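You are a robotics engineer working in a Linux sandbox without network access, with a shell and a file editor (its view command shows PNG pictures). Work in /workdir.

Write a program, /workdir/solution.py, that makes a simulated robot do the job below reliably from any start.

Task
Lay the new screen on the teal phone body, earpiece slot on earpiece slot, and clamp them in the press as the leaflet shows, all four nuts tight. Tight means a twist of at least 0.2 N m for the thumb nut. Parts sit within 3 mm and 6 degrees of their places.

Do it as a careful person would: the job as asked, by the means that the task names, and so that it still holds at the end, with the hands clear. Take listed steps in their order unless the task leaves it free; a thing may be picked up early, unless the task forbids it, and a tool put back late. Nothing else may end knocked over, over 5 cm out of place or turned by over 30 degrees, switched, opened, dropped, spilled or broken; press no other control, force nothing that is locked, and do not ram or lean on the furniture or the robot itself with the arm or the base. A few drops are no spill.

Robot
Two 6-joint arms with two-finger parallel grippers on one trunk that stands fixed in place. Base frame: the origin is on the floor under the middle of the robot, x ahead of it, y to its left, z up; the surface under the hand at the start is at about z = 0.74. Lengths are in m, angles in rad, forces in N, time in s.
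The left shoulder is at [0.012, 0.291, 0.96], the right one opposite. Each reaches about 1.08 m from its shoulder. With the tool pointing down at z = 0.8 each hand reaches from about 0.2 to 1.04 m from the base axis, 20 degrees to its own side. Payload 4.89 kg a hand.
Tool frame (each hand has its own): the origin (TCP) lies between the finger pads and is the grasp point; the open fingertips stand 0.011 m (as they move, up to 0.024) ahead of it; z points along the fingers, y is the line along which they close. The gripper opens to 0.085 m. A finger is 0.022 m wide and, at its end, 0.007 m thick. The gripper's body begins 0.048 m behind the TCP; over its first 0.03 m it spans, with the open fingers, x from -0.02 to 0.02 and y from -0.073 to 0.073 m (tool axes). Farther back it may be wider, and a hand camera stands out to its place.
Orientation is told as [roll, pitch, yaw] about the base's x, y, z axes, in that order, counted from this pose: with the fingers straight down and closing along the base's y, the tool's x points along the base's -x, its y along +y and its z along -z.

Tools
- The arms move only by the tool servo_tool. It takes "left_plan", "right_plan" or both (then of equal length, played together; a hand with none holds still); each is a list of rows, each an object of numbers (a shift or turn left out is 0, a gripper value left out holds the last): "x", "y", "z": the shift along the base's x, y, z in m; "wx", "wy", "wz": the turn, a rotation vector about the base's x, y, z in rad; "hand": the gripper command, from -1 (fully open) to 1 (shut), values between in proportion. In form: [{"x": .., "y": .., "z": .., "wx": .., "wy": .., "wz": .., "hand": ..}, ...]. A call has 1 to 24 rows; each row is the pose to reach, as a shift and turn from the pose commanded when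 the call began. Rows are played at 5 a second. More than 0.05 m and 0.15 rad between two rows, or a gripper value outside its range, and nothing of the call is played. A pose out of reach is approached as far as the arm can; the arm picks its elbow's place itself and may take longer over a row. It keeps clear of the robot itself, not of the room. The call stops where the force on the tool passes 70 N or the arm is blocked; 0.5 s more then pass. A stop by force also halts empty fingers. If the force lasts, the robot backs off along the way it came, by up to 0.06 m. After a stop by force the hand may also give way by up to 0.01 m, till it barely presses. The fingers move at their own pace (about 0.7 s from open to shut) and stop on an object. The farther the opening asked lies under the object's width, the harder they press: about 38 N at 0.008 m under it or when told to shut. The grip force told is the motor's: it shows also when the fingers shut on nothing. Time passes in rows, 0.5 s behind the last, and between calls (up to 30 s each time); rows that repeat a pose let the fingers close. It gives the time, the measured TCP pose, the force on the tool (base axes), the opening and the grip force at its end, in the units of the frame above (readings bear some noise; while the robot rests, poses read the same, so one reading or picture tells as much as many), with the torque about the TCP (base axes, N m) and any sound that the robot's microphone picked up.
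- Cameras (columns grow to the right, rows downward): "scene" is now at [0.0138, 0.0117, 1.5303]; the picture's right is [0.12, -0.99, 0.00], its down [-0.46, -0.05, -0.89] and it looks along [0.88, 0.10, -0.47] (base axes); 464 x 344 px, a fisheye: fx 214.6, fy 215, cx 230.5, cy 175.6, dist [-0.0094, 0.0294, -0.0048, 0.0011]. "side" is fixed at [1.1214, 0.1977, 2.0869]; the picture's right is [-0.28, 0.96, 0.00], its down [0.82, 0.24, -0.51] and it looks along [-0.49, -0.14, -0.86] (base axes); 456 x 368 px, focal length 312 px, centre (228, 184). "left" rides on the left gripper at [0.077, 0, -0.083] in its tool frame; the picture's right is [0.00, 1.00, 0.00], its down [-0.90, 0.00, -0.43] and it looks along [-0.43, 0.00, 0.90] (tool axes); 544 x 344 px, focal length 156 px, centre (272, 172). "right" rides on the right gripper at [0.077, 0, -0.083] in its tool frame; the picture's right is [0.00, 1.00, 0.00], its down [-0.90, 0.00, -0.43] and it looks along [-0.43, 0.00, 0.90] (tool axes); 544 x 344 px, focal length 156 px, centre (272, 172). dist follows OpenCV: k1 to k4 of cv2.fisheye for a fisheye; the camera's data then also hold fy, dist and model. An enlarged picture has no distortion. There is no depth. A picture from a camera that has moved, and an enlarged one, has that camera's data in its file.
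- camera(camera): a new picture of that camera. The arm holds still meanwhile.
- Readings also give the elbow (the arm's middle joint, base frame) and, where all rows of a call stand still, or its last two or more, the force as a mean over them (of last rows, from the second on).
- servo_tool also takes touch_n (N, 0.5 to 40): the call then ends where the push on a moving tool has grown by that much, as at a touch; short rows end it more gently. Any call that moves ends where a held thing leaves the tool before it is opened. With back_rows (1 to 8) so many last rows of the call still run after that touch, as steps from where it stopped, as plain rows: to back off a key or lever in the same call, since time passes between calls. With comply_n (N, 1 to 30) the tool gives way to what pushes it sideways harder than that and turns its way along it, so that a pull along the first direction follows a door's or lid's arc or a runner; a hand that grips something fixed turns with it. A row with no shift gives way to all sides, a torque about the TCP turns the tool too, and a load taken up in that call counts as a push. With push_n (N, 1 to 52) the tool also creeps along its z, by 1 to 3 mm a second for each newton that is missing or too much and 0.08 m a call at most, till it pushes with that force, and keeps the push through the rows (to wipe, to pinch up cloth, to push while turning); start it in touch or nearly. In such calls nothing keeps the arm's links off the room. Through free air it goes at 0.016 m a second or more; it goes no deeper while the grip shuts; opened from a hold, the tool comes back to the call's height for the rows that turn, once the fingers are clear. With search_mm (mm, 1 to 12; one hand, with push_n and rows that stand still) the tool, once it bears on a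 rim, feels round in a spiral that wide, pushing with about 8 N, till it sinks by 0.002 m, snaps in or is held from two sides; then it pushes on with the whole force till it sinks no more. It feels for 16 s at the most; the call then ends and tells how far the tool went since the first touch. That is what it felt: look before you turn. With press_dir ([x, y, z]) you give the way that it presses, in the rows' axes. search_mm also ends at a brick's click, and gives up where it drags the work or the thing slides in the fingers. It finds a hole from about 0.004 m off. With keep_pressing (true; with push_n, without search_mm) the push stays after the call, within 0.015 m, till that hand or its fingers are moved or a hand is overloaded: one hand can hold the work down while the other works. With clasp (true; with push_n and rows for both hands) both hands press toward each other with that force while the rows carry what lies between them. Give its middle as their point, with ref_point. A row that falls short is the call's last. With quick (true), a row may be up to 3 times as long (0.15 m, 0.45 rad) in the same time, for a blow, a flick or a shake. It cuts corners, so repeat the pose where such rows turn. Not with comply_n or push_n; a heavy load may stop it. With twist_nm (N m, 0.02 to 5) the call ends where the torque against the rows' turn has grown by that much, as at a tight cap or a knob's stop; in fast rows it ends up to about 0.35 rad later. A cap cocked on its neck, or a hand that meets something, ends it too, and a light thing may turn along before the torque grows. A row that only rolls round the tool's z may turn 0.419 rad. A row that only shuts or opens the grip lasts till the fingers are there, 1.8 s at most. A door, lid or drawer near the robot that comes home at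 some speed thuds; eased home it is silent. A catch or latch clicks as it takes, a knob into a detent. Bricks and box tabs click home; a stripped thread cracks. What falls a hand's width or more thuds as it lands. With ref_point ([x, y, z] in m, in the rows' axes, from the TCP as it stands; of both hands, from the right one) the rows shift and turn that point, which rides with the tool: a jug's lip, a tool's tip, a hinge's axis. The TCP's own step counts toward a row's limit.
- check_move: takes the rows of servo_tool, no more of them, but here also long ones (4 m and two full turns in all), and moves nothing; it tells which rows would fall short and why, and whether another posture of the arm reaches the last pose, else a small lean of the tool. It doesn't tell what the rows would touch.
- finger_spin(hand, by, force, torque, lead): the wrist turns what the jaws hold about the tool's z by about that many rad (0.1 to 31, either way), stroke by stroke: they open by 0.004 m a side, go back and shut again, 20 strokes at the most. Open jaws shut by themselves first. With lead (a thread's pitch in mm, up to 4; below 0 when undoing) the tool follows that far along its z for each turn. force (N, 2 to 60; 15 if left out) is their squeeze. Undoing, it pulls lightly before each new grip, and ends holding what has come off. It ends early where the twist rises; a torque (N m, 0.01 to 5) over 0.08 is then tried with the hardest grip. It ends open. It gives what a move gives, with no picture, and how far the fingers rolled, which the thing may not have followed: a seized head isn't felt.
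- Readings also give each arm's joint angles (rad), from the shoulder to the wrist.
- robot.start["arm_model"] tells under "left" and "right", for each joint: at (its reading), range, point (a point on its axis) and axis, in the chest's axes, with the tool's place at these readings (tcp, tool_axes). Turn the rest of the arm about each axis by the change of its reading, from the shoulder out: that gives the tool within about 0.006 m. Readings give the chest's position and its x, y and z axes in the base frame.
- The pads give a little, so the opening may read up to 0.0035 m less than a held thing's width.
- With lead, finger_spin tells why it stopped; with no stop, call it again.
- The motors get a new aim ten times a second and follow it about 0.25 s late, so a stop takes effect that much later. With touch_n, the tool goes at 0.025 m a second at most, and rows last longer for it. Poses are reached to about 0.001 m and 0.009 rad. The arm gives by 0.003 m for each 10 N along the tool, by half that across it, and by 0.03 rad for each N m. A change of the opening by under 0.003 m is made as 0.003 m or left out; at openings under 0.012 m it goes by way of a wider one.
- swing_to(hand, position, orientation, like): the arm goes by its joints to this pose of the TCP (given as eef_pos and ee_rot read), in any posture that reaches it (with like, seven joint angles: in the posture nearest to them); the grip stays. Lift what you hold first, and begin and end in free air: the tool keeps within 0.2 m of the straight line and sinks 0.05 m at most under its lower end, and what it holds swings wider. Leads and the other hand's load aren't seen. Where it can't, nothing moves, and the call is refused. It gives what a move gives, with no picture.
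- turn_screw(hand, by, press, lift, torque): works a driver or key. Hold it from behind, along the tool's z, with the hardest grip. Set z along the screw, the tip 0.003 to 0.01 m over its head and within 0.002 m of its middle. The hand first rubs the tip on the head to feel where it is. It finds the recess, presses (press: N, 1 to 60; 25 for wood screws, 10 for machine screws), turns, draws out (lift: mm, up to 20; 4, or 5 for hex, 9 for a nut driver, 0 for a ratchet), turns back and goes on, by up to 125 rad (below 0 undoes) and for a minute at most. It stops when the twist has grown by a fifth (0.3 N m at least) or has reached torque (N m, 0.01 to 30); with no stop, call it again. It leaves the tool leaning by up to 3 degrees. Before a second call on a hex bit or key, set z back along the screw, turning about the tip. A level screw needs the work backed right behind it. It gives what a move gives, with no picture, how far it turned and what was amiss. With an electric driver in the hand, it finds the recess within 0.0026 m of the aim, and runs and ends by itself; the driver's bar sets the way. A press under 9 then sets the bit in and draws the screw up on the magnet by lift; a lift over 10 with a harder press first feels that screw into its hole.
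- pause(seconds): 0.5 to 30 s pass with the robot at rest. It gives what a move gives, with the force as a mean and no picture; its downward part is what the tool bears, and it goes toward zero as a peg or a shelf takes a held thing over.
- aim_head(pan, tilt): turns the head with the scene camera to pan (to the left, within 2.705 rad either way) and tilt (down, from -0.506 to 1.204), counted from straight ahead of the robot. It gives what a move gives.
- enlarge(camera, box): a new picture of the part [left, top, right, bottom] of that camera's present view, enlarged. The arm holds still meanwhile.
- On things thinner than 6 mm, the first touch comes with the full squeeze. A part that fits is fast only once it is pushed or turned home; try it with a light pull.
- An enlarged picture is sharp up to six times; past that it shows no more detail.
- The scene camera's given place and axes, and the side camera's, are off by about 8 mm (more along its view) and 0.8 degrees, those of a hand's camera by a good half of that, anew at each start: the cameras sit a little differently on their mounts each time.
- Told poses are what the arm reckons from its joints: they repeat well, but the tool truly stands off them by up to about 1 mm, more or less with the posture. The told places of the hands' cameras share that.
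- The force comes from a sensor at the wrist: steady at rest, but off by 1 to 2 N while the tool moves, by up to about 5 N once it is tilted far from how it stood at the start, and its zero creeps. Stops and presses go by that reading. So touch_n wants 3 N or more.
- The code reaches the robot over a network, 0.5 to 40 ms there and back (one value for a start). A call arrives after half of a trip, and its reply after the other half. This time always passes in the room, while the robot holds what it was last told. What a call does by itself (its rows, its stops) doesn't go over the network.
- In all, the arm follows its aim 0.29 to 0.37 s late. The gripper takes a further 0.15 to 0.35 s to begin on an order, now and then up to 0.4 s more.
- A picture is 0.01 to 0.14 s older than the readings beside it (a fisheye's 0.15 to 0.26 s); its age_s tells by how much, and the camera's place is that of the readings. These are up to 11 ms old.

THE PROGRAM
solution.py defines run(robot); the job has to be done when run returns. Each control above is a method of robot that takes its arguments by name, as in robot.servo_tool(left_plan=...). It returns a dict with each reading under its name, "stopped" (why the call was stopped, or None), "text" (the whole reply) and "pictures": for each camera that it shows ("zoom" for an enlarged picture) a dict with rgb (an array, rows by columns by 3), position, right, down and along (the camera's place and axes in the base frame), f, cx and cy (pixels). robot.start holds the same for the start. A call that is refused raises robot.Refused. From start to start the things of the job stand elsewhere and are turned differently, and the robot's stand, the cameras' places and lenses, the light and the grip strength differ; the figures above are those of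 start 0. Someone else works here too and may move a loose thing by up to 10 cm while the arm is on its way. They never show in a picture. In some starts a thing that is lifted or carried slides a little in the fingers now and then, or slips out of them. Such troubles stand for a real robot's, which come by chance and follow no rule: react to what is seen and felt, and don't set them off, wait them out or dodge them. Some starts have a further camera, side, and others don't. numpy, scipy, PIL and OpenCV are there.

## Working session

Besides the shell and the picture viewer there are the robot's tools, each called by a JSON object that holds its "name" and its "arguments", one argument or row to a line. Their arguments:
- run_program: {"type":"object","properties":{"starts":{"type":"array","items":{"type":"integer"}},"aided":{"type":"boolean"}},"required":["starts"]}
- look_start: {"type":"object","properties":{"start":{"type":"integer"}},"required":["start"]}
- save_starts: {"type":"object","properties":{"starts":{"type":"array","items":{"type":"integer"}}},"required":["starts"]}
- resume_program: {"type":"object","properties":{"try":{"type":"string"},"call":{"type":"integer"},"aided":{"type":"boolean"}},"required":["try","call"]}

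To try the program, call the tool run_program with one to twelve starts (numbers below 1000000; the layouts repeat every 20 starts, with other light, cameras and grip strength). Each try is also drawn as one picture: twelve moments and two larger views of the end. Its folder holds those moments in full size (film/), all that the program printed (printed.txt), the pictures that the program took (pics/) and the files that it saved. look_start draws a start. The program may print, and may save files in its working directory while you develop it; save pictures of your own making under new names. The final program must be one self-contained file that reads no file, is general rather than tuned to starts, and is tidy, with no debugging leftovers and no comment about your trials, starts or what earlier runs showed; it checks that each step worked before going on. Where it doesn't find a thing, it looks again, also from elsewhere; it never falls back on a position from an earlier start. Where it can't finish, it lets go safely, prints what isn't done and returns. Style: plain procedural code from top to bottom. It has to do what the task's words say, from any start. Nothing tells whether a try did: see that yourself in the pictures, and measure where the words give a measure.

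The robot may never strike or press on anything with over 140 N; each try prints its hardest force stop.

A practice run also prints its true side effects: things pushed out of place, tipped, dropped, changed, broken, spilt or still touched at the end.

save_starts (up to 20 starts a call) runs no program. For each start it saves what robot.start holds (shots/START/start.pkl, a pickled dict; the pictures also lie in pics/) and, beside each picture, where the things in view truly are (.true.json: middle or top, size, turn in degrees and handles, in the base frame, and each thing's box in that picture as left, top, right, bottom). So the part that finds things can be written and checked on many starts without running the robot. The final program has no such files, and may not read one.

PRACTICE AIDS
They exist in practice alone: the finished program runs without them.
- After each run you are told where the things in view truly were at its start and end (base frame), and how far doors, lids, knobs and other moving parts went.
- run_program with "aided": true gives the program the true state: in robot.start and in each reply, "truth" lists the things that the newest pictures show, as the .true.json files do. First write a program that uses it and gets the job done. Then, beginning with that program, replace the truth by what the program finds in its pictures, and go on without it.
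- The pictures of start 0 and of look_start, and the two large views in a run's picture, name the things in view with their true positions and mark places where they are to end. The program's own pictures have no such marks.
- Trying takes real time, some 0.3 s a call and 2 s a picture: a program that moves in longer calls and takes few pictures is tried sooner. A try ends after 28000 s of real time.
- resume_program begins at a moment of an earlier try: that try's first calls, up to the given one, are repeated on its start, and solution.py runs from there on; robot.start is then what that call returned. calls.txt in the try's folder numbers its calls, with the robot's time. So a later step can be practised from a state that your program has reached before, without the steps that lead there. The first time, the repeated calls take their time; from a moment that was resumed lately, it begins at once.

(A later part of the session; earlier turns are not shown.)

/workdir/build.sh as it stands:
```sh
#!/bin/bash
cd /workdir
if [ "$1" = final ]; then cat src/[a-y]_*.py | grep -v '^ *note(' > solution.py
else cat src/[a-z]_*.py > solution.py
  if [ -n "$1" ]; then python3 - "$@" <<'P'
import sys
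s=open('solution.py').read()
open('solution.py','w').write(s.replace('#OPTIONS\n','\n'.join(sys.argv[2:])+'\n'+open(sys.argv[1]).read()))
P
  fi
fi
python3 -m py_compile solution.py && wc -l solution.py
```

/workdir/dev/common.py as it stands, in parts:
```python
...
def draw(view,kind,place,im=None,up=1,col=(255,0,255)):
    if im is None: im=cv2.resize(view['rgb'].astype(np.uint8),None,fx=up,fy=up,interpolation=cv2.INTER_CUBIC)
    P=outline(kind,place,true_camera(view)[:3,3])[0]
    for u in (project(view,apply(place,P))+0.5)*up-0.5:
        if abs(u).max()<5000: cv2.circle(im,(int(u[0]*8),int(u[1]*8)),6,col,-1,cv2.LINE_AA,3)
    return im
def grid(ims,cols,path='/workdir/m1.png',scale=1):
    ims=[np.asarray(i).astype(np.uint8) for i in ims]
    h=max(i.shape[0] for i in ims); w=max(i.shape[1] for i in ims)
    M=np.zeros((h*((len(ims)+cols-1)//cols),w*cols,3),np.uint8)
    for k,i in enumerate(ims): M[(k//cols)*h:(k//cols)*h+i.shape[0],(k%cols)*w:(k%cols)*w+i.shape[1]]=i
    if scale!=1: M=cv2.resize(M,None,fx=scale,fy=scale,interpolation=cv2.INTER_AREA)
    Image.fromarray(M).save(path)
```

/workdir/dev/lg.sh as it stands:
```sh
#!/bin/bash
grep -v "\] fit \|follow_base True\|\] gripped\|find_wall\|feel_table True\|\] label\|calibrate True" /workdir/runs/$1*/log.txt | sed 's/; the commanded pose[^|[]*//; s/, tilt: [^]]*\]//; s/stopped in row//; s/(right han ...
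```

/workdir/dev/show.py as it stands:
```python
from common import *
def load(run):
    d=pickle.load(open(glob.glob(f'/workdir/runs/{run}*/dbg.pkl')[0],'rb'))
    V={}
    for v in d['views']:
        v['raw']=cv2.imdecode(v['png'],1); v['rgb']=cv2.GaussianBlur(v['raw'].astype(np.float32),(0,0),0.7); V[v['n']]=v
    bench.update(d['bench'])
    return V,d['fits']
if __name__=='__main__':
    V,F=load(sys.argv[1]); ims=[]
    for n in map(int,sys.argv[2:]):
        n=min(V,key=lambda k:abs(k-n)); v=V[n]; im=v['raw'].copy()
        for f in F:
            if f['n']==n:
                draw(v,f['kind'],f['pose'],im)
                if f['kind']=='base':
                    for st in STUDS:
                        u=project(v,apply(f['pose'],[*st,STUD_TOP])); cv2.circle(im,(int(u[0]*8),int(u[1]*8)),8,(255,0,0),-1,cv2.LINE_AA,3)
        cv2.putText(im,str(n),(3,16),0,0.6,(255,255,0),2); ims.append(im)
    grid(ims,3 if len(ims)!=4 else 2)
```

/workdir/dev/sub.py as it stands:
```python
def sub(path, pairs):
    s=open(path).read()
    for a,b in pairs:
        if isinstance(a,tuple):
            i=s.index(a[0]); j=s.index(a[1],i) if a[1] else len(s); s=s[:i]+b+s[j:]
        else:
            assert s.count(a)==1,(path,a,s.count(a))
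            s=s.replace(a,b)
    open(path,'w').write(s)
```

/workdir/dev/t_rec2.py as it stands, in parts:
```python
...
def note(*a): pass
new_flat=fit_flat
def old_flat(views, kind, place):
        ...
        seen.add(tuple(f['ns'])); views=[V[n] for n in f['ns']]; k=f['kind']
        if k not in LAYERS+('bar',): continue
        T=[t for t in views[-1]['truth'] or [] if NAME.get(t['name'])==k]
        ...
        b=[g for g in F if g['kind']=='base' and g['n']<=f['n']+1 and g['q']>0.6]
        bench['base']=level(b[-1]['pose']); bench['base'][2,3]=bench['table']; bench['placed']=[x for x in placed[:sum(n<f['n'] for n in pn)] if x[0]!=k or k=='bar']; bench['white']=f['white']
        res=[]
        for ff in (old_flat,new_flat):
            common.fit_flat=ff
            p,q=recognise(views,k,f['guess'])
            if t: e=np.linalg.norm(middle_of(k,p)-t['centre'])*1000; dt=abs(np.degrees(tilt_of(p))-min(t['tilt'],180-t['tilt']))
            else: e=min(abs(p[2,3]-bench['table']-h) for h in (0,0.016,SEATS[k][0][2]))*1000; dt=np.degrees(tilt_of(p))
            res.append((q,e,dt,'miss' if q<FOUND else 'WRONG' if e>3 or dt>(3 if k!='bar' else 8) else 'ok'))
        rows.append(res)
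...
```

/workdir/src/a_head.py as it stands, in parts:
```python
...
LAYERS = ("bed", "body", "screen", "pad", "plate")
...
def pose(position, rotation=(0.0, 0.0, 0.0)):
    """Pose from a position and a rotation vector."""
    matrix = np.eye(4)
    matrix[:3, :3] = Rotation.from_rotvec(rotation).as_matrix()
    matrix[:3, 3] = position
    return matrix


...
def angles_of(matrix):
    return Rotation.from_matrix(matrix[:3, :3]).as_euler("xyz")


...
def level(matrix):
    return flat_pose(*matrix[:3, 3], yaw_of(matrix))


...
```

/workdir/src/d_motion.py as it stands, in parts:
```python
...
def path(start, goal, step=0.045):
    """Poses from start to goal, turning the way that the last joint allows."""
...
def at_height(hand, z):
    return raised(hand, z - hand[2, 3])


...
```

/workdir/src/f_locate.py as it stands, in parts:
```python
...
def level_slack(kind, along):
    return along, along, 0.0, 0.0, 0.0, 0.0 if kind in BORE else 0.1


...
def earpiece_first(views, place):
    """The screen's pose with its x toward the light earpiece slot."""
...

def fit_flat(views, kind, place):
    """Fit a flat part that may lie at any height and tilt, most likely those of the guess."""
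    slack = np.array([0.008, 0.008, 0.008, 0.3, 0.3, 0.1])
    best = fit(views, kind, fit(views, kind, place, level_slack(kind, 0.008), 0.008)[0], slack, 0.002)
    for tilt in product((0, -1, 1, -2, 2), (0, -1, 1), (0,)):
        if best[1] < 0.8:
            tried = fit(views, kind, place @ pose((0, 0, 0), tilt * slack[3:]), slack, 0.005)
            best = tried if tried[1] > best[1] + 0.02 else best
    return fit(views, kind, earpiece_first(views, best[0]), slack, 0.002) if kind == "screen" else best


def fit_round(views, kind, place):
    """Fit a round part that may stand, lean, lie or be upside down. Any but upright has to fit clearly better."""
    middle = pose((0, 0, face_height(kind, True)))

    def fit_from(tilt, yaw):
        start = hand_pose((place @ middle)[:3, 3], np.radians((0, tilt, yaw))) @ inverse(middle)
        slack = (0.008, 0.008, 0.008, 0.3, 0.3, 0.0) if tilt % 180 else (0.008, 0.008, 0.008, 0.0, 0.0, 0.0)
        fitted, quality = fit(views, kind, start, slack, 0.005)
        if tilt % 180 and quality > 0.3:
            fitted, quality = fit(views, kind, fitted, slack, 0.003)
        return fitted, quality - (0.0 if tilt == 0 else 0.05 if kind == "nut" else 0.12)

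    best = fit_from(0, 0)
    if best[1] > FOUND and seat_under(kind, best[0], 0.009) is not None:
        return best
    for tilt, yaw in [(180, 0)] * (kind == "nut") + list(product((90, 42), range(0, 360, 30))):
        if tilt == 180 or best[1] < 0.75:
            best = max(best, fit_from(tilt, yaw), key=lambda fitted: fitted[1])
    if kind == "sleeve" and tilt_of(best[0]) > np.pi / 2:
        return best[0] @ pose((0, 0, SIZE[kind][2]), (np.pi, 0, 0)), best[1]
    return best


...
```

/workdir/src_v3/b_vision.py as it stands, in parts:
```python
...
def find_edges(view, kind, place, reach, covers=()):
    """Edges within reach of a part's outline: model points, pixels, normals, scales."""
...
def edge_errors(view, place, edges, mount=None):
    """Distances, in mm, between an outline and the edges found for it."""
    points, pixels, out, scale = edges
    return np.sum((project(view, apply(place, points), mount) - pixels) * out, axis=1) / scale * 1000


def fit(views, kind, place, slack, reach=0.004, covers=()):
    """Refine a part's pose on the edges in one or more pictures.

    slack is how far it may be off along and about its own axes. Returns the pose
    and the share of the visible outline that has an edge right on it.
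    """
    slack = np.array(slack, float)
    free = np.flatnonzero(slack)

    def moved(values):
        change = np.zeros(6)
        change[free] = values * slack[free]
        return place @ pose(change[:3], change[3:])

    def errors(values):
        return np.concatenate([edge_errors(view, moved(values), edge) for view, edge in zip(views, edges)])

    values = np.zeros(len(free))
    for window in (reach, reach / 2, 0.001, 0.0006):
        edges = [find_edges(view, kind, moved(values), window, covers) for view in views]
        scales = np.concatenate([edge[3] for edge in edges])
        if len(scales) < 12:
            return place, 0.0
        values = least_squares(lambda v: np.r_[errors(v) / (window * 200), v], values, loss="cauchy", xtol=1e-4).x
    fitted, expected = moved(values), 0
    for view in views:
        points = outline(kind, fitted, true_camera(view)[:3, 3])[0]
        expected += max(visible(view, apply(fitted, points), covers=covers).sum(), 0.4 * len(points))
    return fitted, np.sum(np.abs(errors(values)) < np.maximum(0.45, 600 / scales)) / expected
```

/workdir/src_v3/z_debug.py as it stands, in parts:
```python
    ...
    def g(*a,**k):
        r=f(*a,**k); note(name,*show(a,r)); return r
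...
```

```bash
cd /workdir/dev && python3 - <<'E'
from show import *
def note(*a): pass
ims=[]
for run,n,k in (('026_start205',36,'bed'),('026_start206',149,'plate'),('026_start206',79,'body')):
    V,F=load(run); f=[f for f in F if f['n']<=n and len(f['ns'])==2 and f['kind']==k]; f=[g for g in f if g['ns']==f[-1]['ns']][0]
    for m in f['ns']:
        v=V[m]; z=0.7562 if k!='body' else 0.758
        p,q=fit([v],k,at_height(level(f['guess']),z),level_slack(k,0.008),0.008); print(run,m,q,(p[:3,3]*1000).round(1),(v['hand'][:3,3]*1000).round(1), np.degrees(angles_of(v['hand'])).round(1))
        im=v['raw'].copy(); draw(v,k,p,im); ims.append(im)
    del V,F
grid(ims,3)
E
grep "^3[0-6] " ../runs/026_start205/all.txt | cut -c1-150; grep "^14[5-9] " ../runs/026_start206/all.txt | cut -c1-150;  grep "^7[3-8] " ../runs/026_start206/all.txt | cut -c1-150
```

```text
026_start205 34 1.0 [562.5 -91.6 756.2] [ 580.2 -131.3  880.5] [-0.4 -0.1  0. ]
026_start205 36 1.0 [561.8 -90.4 756.2] [580.1 -52.1 880.4] [ 0.2  0.  -0.1]
026_start206 147 0.85 [ 705.2 -370.7  756.2] [ 715.5 -400.4  881.3] [0.  0.  0.3]
026_start206 149 1.0 [ 704.6 -370.8  756.2] [ 715.4 -320.   879.5] [-0.2  0.  -0.2]
026_start206 76 1.0 [ 626.4 -180.8  758. ] [ 646.9 -220.8  879.5] [-0.1 -0.3  0.1]
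026_start206 78 1.0 [ 625.7 -180.6  758. ] [ 646.3 -141.6  879.6] [-0.2  0.2  0.2]
31 servo_tool {'right_plan': 6} [0.7604, -0.2787, 1.0201] [0.0, 0.002, 0.0] [0.0, -0.3, 0.1] 0.0851 0.0 None
33 servo_tool {'right_plan': 7} [0.5802, -0.1313, 0.8805] [-0.007, -0.002, 0.0] [-0.4, -0.4, 1.4] 0.0851 0.0 None
35 servo_tool {'right_plan': 2} [0.5801, -0.0521, 0.8804] [0.004, 0.0, -0.002] [-0.3, -0.2, 0.5] 0.0851 0.1 None
146 servo_tool {'right_plan': 6} [0.7155, -0.4004, 0.8813] [0.0, 0.0, 0.005] [-0.2, 0.2, -0.3] 0.0848 0.1 None
148 servo_tool {'right_plan': 2} [0.7154, -0.32, 0.8795] [-0.004, 0.0, -0.003] [0.3, -0.1, -0.3] 0.0848 0.1 None
73 servo_tool {'right_plan': 1} [0.6262, -0.1809, 0.7773] [-0.002, -0.002, 1.45] [0.0, 0.2, 0.1] 0.0712 0.1 None
74 servo_tool {'right_plan': 4} [0.6265, -0.181, 0.8409] [-0.002, -0.002, 1.45] [0.1, 0.1, 0.0] 0.0712 0.1 None
75 servo_tool {'right_plan': 12} [0.6469, -0.2208, 0.8795] [-0.002, -0.005, 0.001] [0.0, 0.3, 0.2] 0.0851 0.0 None
77 servo_tool {'right_plan': 2} [0.6463, -0.1416, 0.8796] [-0.003, 0.004, 0.003] [0.0, 0.1, 0.0] 0.0851 0.1 None
```

View /workdir/m1.png

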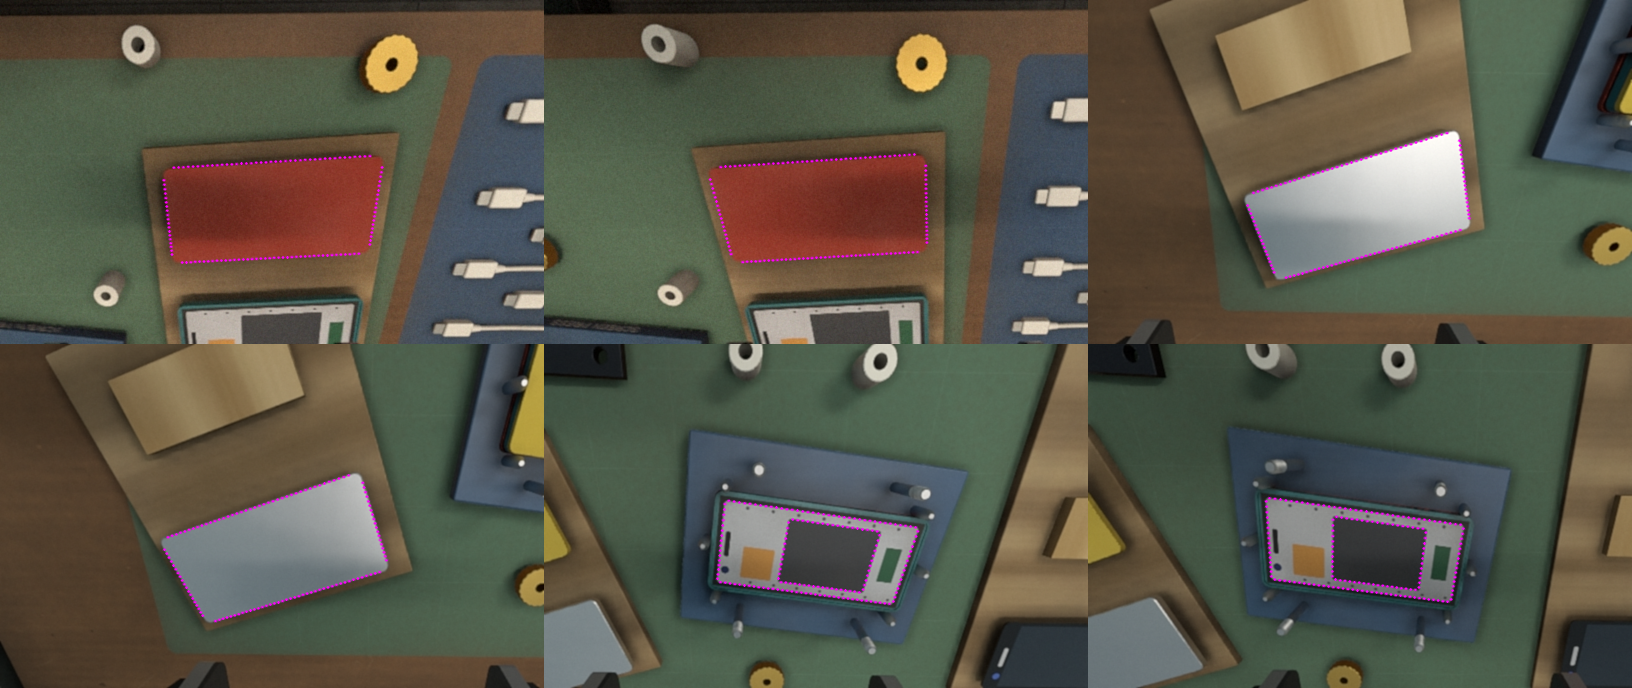

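```bash
cd /workdir && cat > /tmp/ed3.py <<'E'
import sys; sys.path.insert(0,'dev')
from sub import sub
sub('src/f_locate.py',[
(('def fit_flat(','def fit_round'),'''def fit_flat(views, kind, place):
    """Fit a flat part that may lie at any height and tilt."""
    slack, best = np.array([0.008, 0.008, 0.008, 0.3, 0.3, 0.1]), (place, 0.0)
    for tilt in product((0, -1, 1, -2, 2), (0, -1, 1), (0,)):
        if best[1] < 0.8:
            tried = fit(views, kind, place @ pose((0, 0, 0), tilt * slack[3:]), slack, 0.005)
            best = max(best, tried, key=lambda fitted: fitted[1])
    return fit(views, kind, earpiece_first(views, best[0]), slack, 0.002) if kind == "screen" else best


''')])
sub('src/b_vision.py',[
(('def fit(views','    fitted, expected ='),'''def fit(views, kind, place, slack, reach=0.004, covers=()):
    """Refine a part's pose on the edges in one or two pictures.

    slack is how far it may be off along and about its own axes. Two pictures may also
    disagree a little, square to the line between them. Returns the pose and the share
    of the visible outline that has an edge right on it.
    """
    slack = np.r_[slack, 0.001 * (len(views) - 1)]
    free = np.flatnonzero(slack)
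    across = np.cross(views[0]["hand"][:3, 3] - views[-1]["hand"][:3, 3], (0, 0, 1))

    def moved(values, side=0):
        change = np.zeros(7)
        change[free] = values * slack[free]
        return pose(side * change[6] * across) @ place @ pose(change[:3], change[3:6])

    def errors(values):
        return np.concatenate([edge_errors(view, moved(values, side), edge)
                               for view, side, edge in zip(views, (-1, 1), edges)])

    values = np.zeros(len(free))
    for window in (reach, reach / 2, 0.001, 0.0006):
        edges = [find_edges(view, kind, moved(values, side), window, covers) for view, side in zip(views, (-1, 1))]
        scales = np.concatenate([edge[3] for edge in edges])
        if len(scales) < 12:
            return place, 0.0
        values = least_squares(lambda v: np.r_[errors(v) / (window * 200), v], values, loss="cauchy", xtol=1e-4).x
'''),
])
E
cp src/b_vision.py /tmp/b_old.py; python3 /tmp/ed3.py; sed -i 's/0.001 \* (len(views) - 1)/0.002 * (len(views) - 1)/' src/b_vision.py
cd dev && python3 - <<'E'
s=open('t_rec2.py').read()
i=s.index('new_flat=fit_flat'); j=s.index('rows=[]')
s=s[:i]+"new_fit=common.fit\nsrc=open('/tmp/b_old.py').read(); exec(src[src.index('def fit(views'):],common.__dict__); old_fit=common.fit\nKINDS=sys.argv[2].split(',')\n"+s[j:]
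s=s.replace("for ff in (old_flat,new_flat):\n            common.fit_flat=ff","for ff in (old_fit,new_fit):\n            common.fit=ff").replace("if k not in LAYERS+('bar',): continue","if k not in KINDS: continue")
s=s.replace("(3 if k!='bar' else 8)","(3 if k in LAYERS else 8)").replace("min(t['tilt'],180-t['tilt'])","(t['tilt'] if k=='nut' else min(t['tilt'],180-t['tilt']))").replace("if x[0]!=k or k=='bar']","if x[0]!=k or k not in LAYERS]")
open('t_rec2.py','w').write(s)
E
(timeout 570 python3 t_rec2.py 026 bed,body,screen,pad,plate,bar > /tmp/a.txt & timeout 570 python3 t_rec2.py 021,022,023 bed,body,screen,pad,plate,bar > /tmp/b.txt; wait; cat /tmp/a.txt /tmp/b.txt)
```

```text
26_start205 36 bed None 0.74 e10.1 t10 WRONG | 0.92 e0.7 t1 ok |
26_start205 116 pad None 0.83 e4.5 t6 WRONG | 0.92 e0.4 t1 ok |
26_start206 78 body None 0.00 e4.7 t13 miss | 0.95 e0.0 t1 ok |
26_start206 149 plate None 0.84 e4.3 t2 WRONG | 0.93 e0.5 t1 ok |
26_start207 72 body None 0.99 e10.8 t10 WRONG | 0.99 e10.8 t10 WRONG |
26_start209 109 pad None 0.74 e5.1 t3 WRONG | 0.90 e2.4 t1 ok |
26_start209 131 plate None 0.63 e4.7 t7 WRONG | 0.79 e1.3 t3 ok |
{'ok': 138, 'WRONG': 6, 'miss': 22} 0.910918570669472 0.4317955053542935
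{'ok': 144, 'WRONG': 1, 'miss': 21} 0.9311083078616337 0.42654393847770433
023_start60 214 screen 1 0.87 e0.5 t6 WRONG | 0.88 e0.5 t5 WRONG |
023_start60 224 screen 1 0.86 e0.7 t5 WRONG | 0.81 e0.7 t5 WRONG |
023_start60 239 screen 1 0.81 e0.9 t3 ok | 0.80 e0.8 t3 WRONG |
023_start60 269 screen 1 0.76 e0.9 t3 ok | 0.79 e0.9 t3 WRONG |
023_start60 342 screen 1 0.66 e1.2 t9 WRONG | 0.72 e1.6 t7 WRONG |
023_start60 387 screen 1 0.80 e0.8 t4 WRONG | 0.79 e0.8 t4 WRONG |
023_start65 256 screen 1 0.79 e2.3 t4 WRONG | 0.81 e2.3 t4 WRONG |
023_start71 114 body 17 0.67 e3.6 t1 WRONG | 0.67 e3.6 t1 WRONG |
{'ok': 238, 'WRONG': 6, 'miss': 2} 0.9208245928970465 0.992311871990797
{'ok': 236, 'WRONG': 8, 'miss': 2} 0.9429295818399973 0.9839458109016687
```

```bash
cd /workdir/dev && (timeout 570 python3 t_rec2.py 024 sleeve,nut > /tmp/a.txt & timeout 570 python3 t_rec2.py 025,028,029,031 sleeve,nut > /tmp/b.txt; wait; cat /tmp/a.txt /tmp/b.txt); cd .. && ./build.sh dev/opt_resume.py "FAKE=True"
```

```text
024_start83 771 nut 90 0.69 e3.0 t7 WRONG | 0.68 e3.0 t7 WRONG |
{'ok': 104, 'WRONG': 1, 'miss': 14} 0.9148701339074043 0.951612555483409
{'ok': 104, 'WRONG': 1, 'miss': 14} 0.9259256832396496 0.9411862532647106
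25_start100 375 sleeve 0 1.00 e3.6 t0 WRONG | 1.00 e3.7 t0 WRONG |
25_start107 468 nut 180 0.00 e5.4 t180 miss | 0.81 e0.7 t0 ok |
29_start104 15 sleeve 4 0.91 e27.9 t4 WRONG | 0.92 e27.9 t4 WRONG |
1735 solution.pyTraceback (most recent call last):
  File "/workdir/dev/t_rec2.py", line 23, in <module>
    bench['base']=level(b[-1]['pose']); bench['base'][2,3]=bench['table']; bench['placed']=[x for x in placed[:sum(n<f['n'] for n in pn)] if x[0]!=k or k not in LAYERS]; bench['white']=f['white']
                        ~^^^^
IndexError: list index out of range
```

{"name": "resume_program", "arguments": {
  "try": "025_start100",
  "call": 485,
  "aided": true
}}

```text
start 100: the program ran to its end; ended at 834 s after 60 calls; force stops 0; side effects: none; picture: runs/032_start100/film.png
truly, at the start (base frame, m): press base middle [0.85, -0.183, 0.766], turned -82.0 degrees; silicone bed middle [0.74, 0.017, 0.758], turned -86.0 degrees; bare phone body middle [0.83, 0.024, 0.76], turned -86.0 degrees; new screen middle [0.92, 0.031, 0.757], turned -86.0 degrees; soft pad middle [0.81, -0.379, 0.758], turned -93.0 degrees; pressure plate middle [0.9, -0.385, 0.759], turned -93.0 degrees; clamp bar middle [0.656, -0.36, 0.744], turned 170.0 degrees; clamp bar middle [0.717, -0.416, 0.744], turned 7.0 degrees; stop sleeve middle [0.713, -0.121, 0.751], turned -172.0 degrees; stop sleeve middle [0.656, -0.13, 0.751], turned -125.0 degrees; stop sleeve middle [0.679, -0.252, 0.751], turned 78.0 degrees; thumb nut middle [0.653, -0.032, 0.747], turned -108.0 degrees; thumb nut middle [0.998, -0.219, 0.747], turned 161.0 degrees; thumb nut middle [0.699, -0.168, 0.747], turned -17.0 degrees; thumb nut middle [0.736, -0.244, 0.747], turned -5.0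 degrees; slim plug middle [0.658, 0.159, 0.743], turned 90.0 degrees
truly, at the end (base frame, m): press base middle [0.85, -0.183, 0.766], turned -82.0 degrees; silicone bed middle [0.851, -0.183, 0.756], turned 98.0 degrees; bare phone body middle [0.85, -0.183, 0.762], turned -83.0 degrees; soft pad middle [0.85, -0.183, 0.768], turned -83.0 degrees; pressure plate middle [0.851, -0.184, 0.773], turned -83.0 degrees; clamp bar middle [0.856, -0.223, 0.781], turned -83.0 degrees; clamp bar middle [0.844, -0.144, 0.781], turned -83.0 degrees; stop sleeve middle [0.899, -0.217, 0.765], turned -149.0 degrees; stop sleeve middle [0.812, -0.229, 0.765], turned -62.0 degrees; stop sleeve middle [0.801, -0.149, 0.765], turned 78.0 degrees; stop sleeve middle [0.889, -0.137, 0.765], turned -116.0 degrees; thumb nut middle [0.653, -0.032, 0.747], turned -108.0 degrees; thumb nut middle [0.998, -0.219, 0.747], turned 161.0 degrees; thumb nut middle [0.699, -0.168, 0.747], turned -17.0 degrees; thumb nut middle [0.736, -0.244, 0.747], turned -5.0 degrees; long parts rest middle [0.83, 0.024, 0.748], turned -86.0 degrees
Done: the screen is clamped and all four nuts are tight.
```

```bash
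cd /workdir && dev/lg.sh 032 150 | grep -v "slide\|SANK\|lifted\|off " | sed 's/| w.*//' | head -34; grep "^\[375 " runs/025_start100/log.txt | tail -2 | cut -c1-170;  grep "^\[1[56] " runs/029_start104/log.txt | tail -3 | cut -c1-170
```

```text
[11 t733] survey bar792,-279 nut735,-242 nut699,-166 nut997,-218 nut653,-30 
[15 t740] locate bar on edge True 0.8438 [ -0.  -2. 167.] [ 794.3 -277.3  740.3]  
[28 t775] locate bar on edge True 0.9844 [ -1.  -0. 102.] [740.4  18.7 755.4]  
[41 t805] locate bar True 0.875 [ 1. -0. 95.] [735.9  17.2 755.7] vs truth [-0.   0.2 -0.3] tilt 0 
[41 t805] plan bar [ 0.  0. 95.] [ 0.8452 -0.1438  0.7768] [0. 0. 7.] 0 
[51 t824] put bar -0.0 
[59 t831] locate bar True 0.8138 [0. 1. 7.] [ 844.3 -143.7  777.3] vs truth [0.3 0.3 0.3] tilt 0 
[59 t831] PLACED bar 
[375 t552] locate sleeve True 1.0 [0. 0. 0.] [832.9  13.7 752.5] vs truth [ 1.9  0.7 -3. ] tilt 0 | w 0.0852 g 0.0
[375 t552] plan sleeve [ 0.  0. 30.] [ 0.8893 -0.1382  0.7538] [0. 0. 7.] 0 | w 0.0852 g 0.0
[16 t391] fit sleeve q 0.85 d [-0.  0.  0.] [0. 0. 0.] vs truth [0.3 0.3 0. ] tilt 4 | w 0.0851 g 0.1
[16 t391] locate sleeve True 0.8258 [0. 0. 0.] [ 870.3 -248.8  776.5] vs truth [0.3 0.2 0. ] tilt 4 | w 0.0851 g 0.1
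[16 t391] plan sleeve [0. 0. 0.] [ 0.941  -0.2622  0.7535] [  0.   0. -11.] 0 | w 0.0851 g 0.1
```

```bash
cd /workdir && ./build.sh
```

```text
1719 solution.py
```

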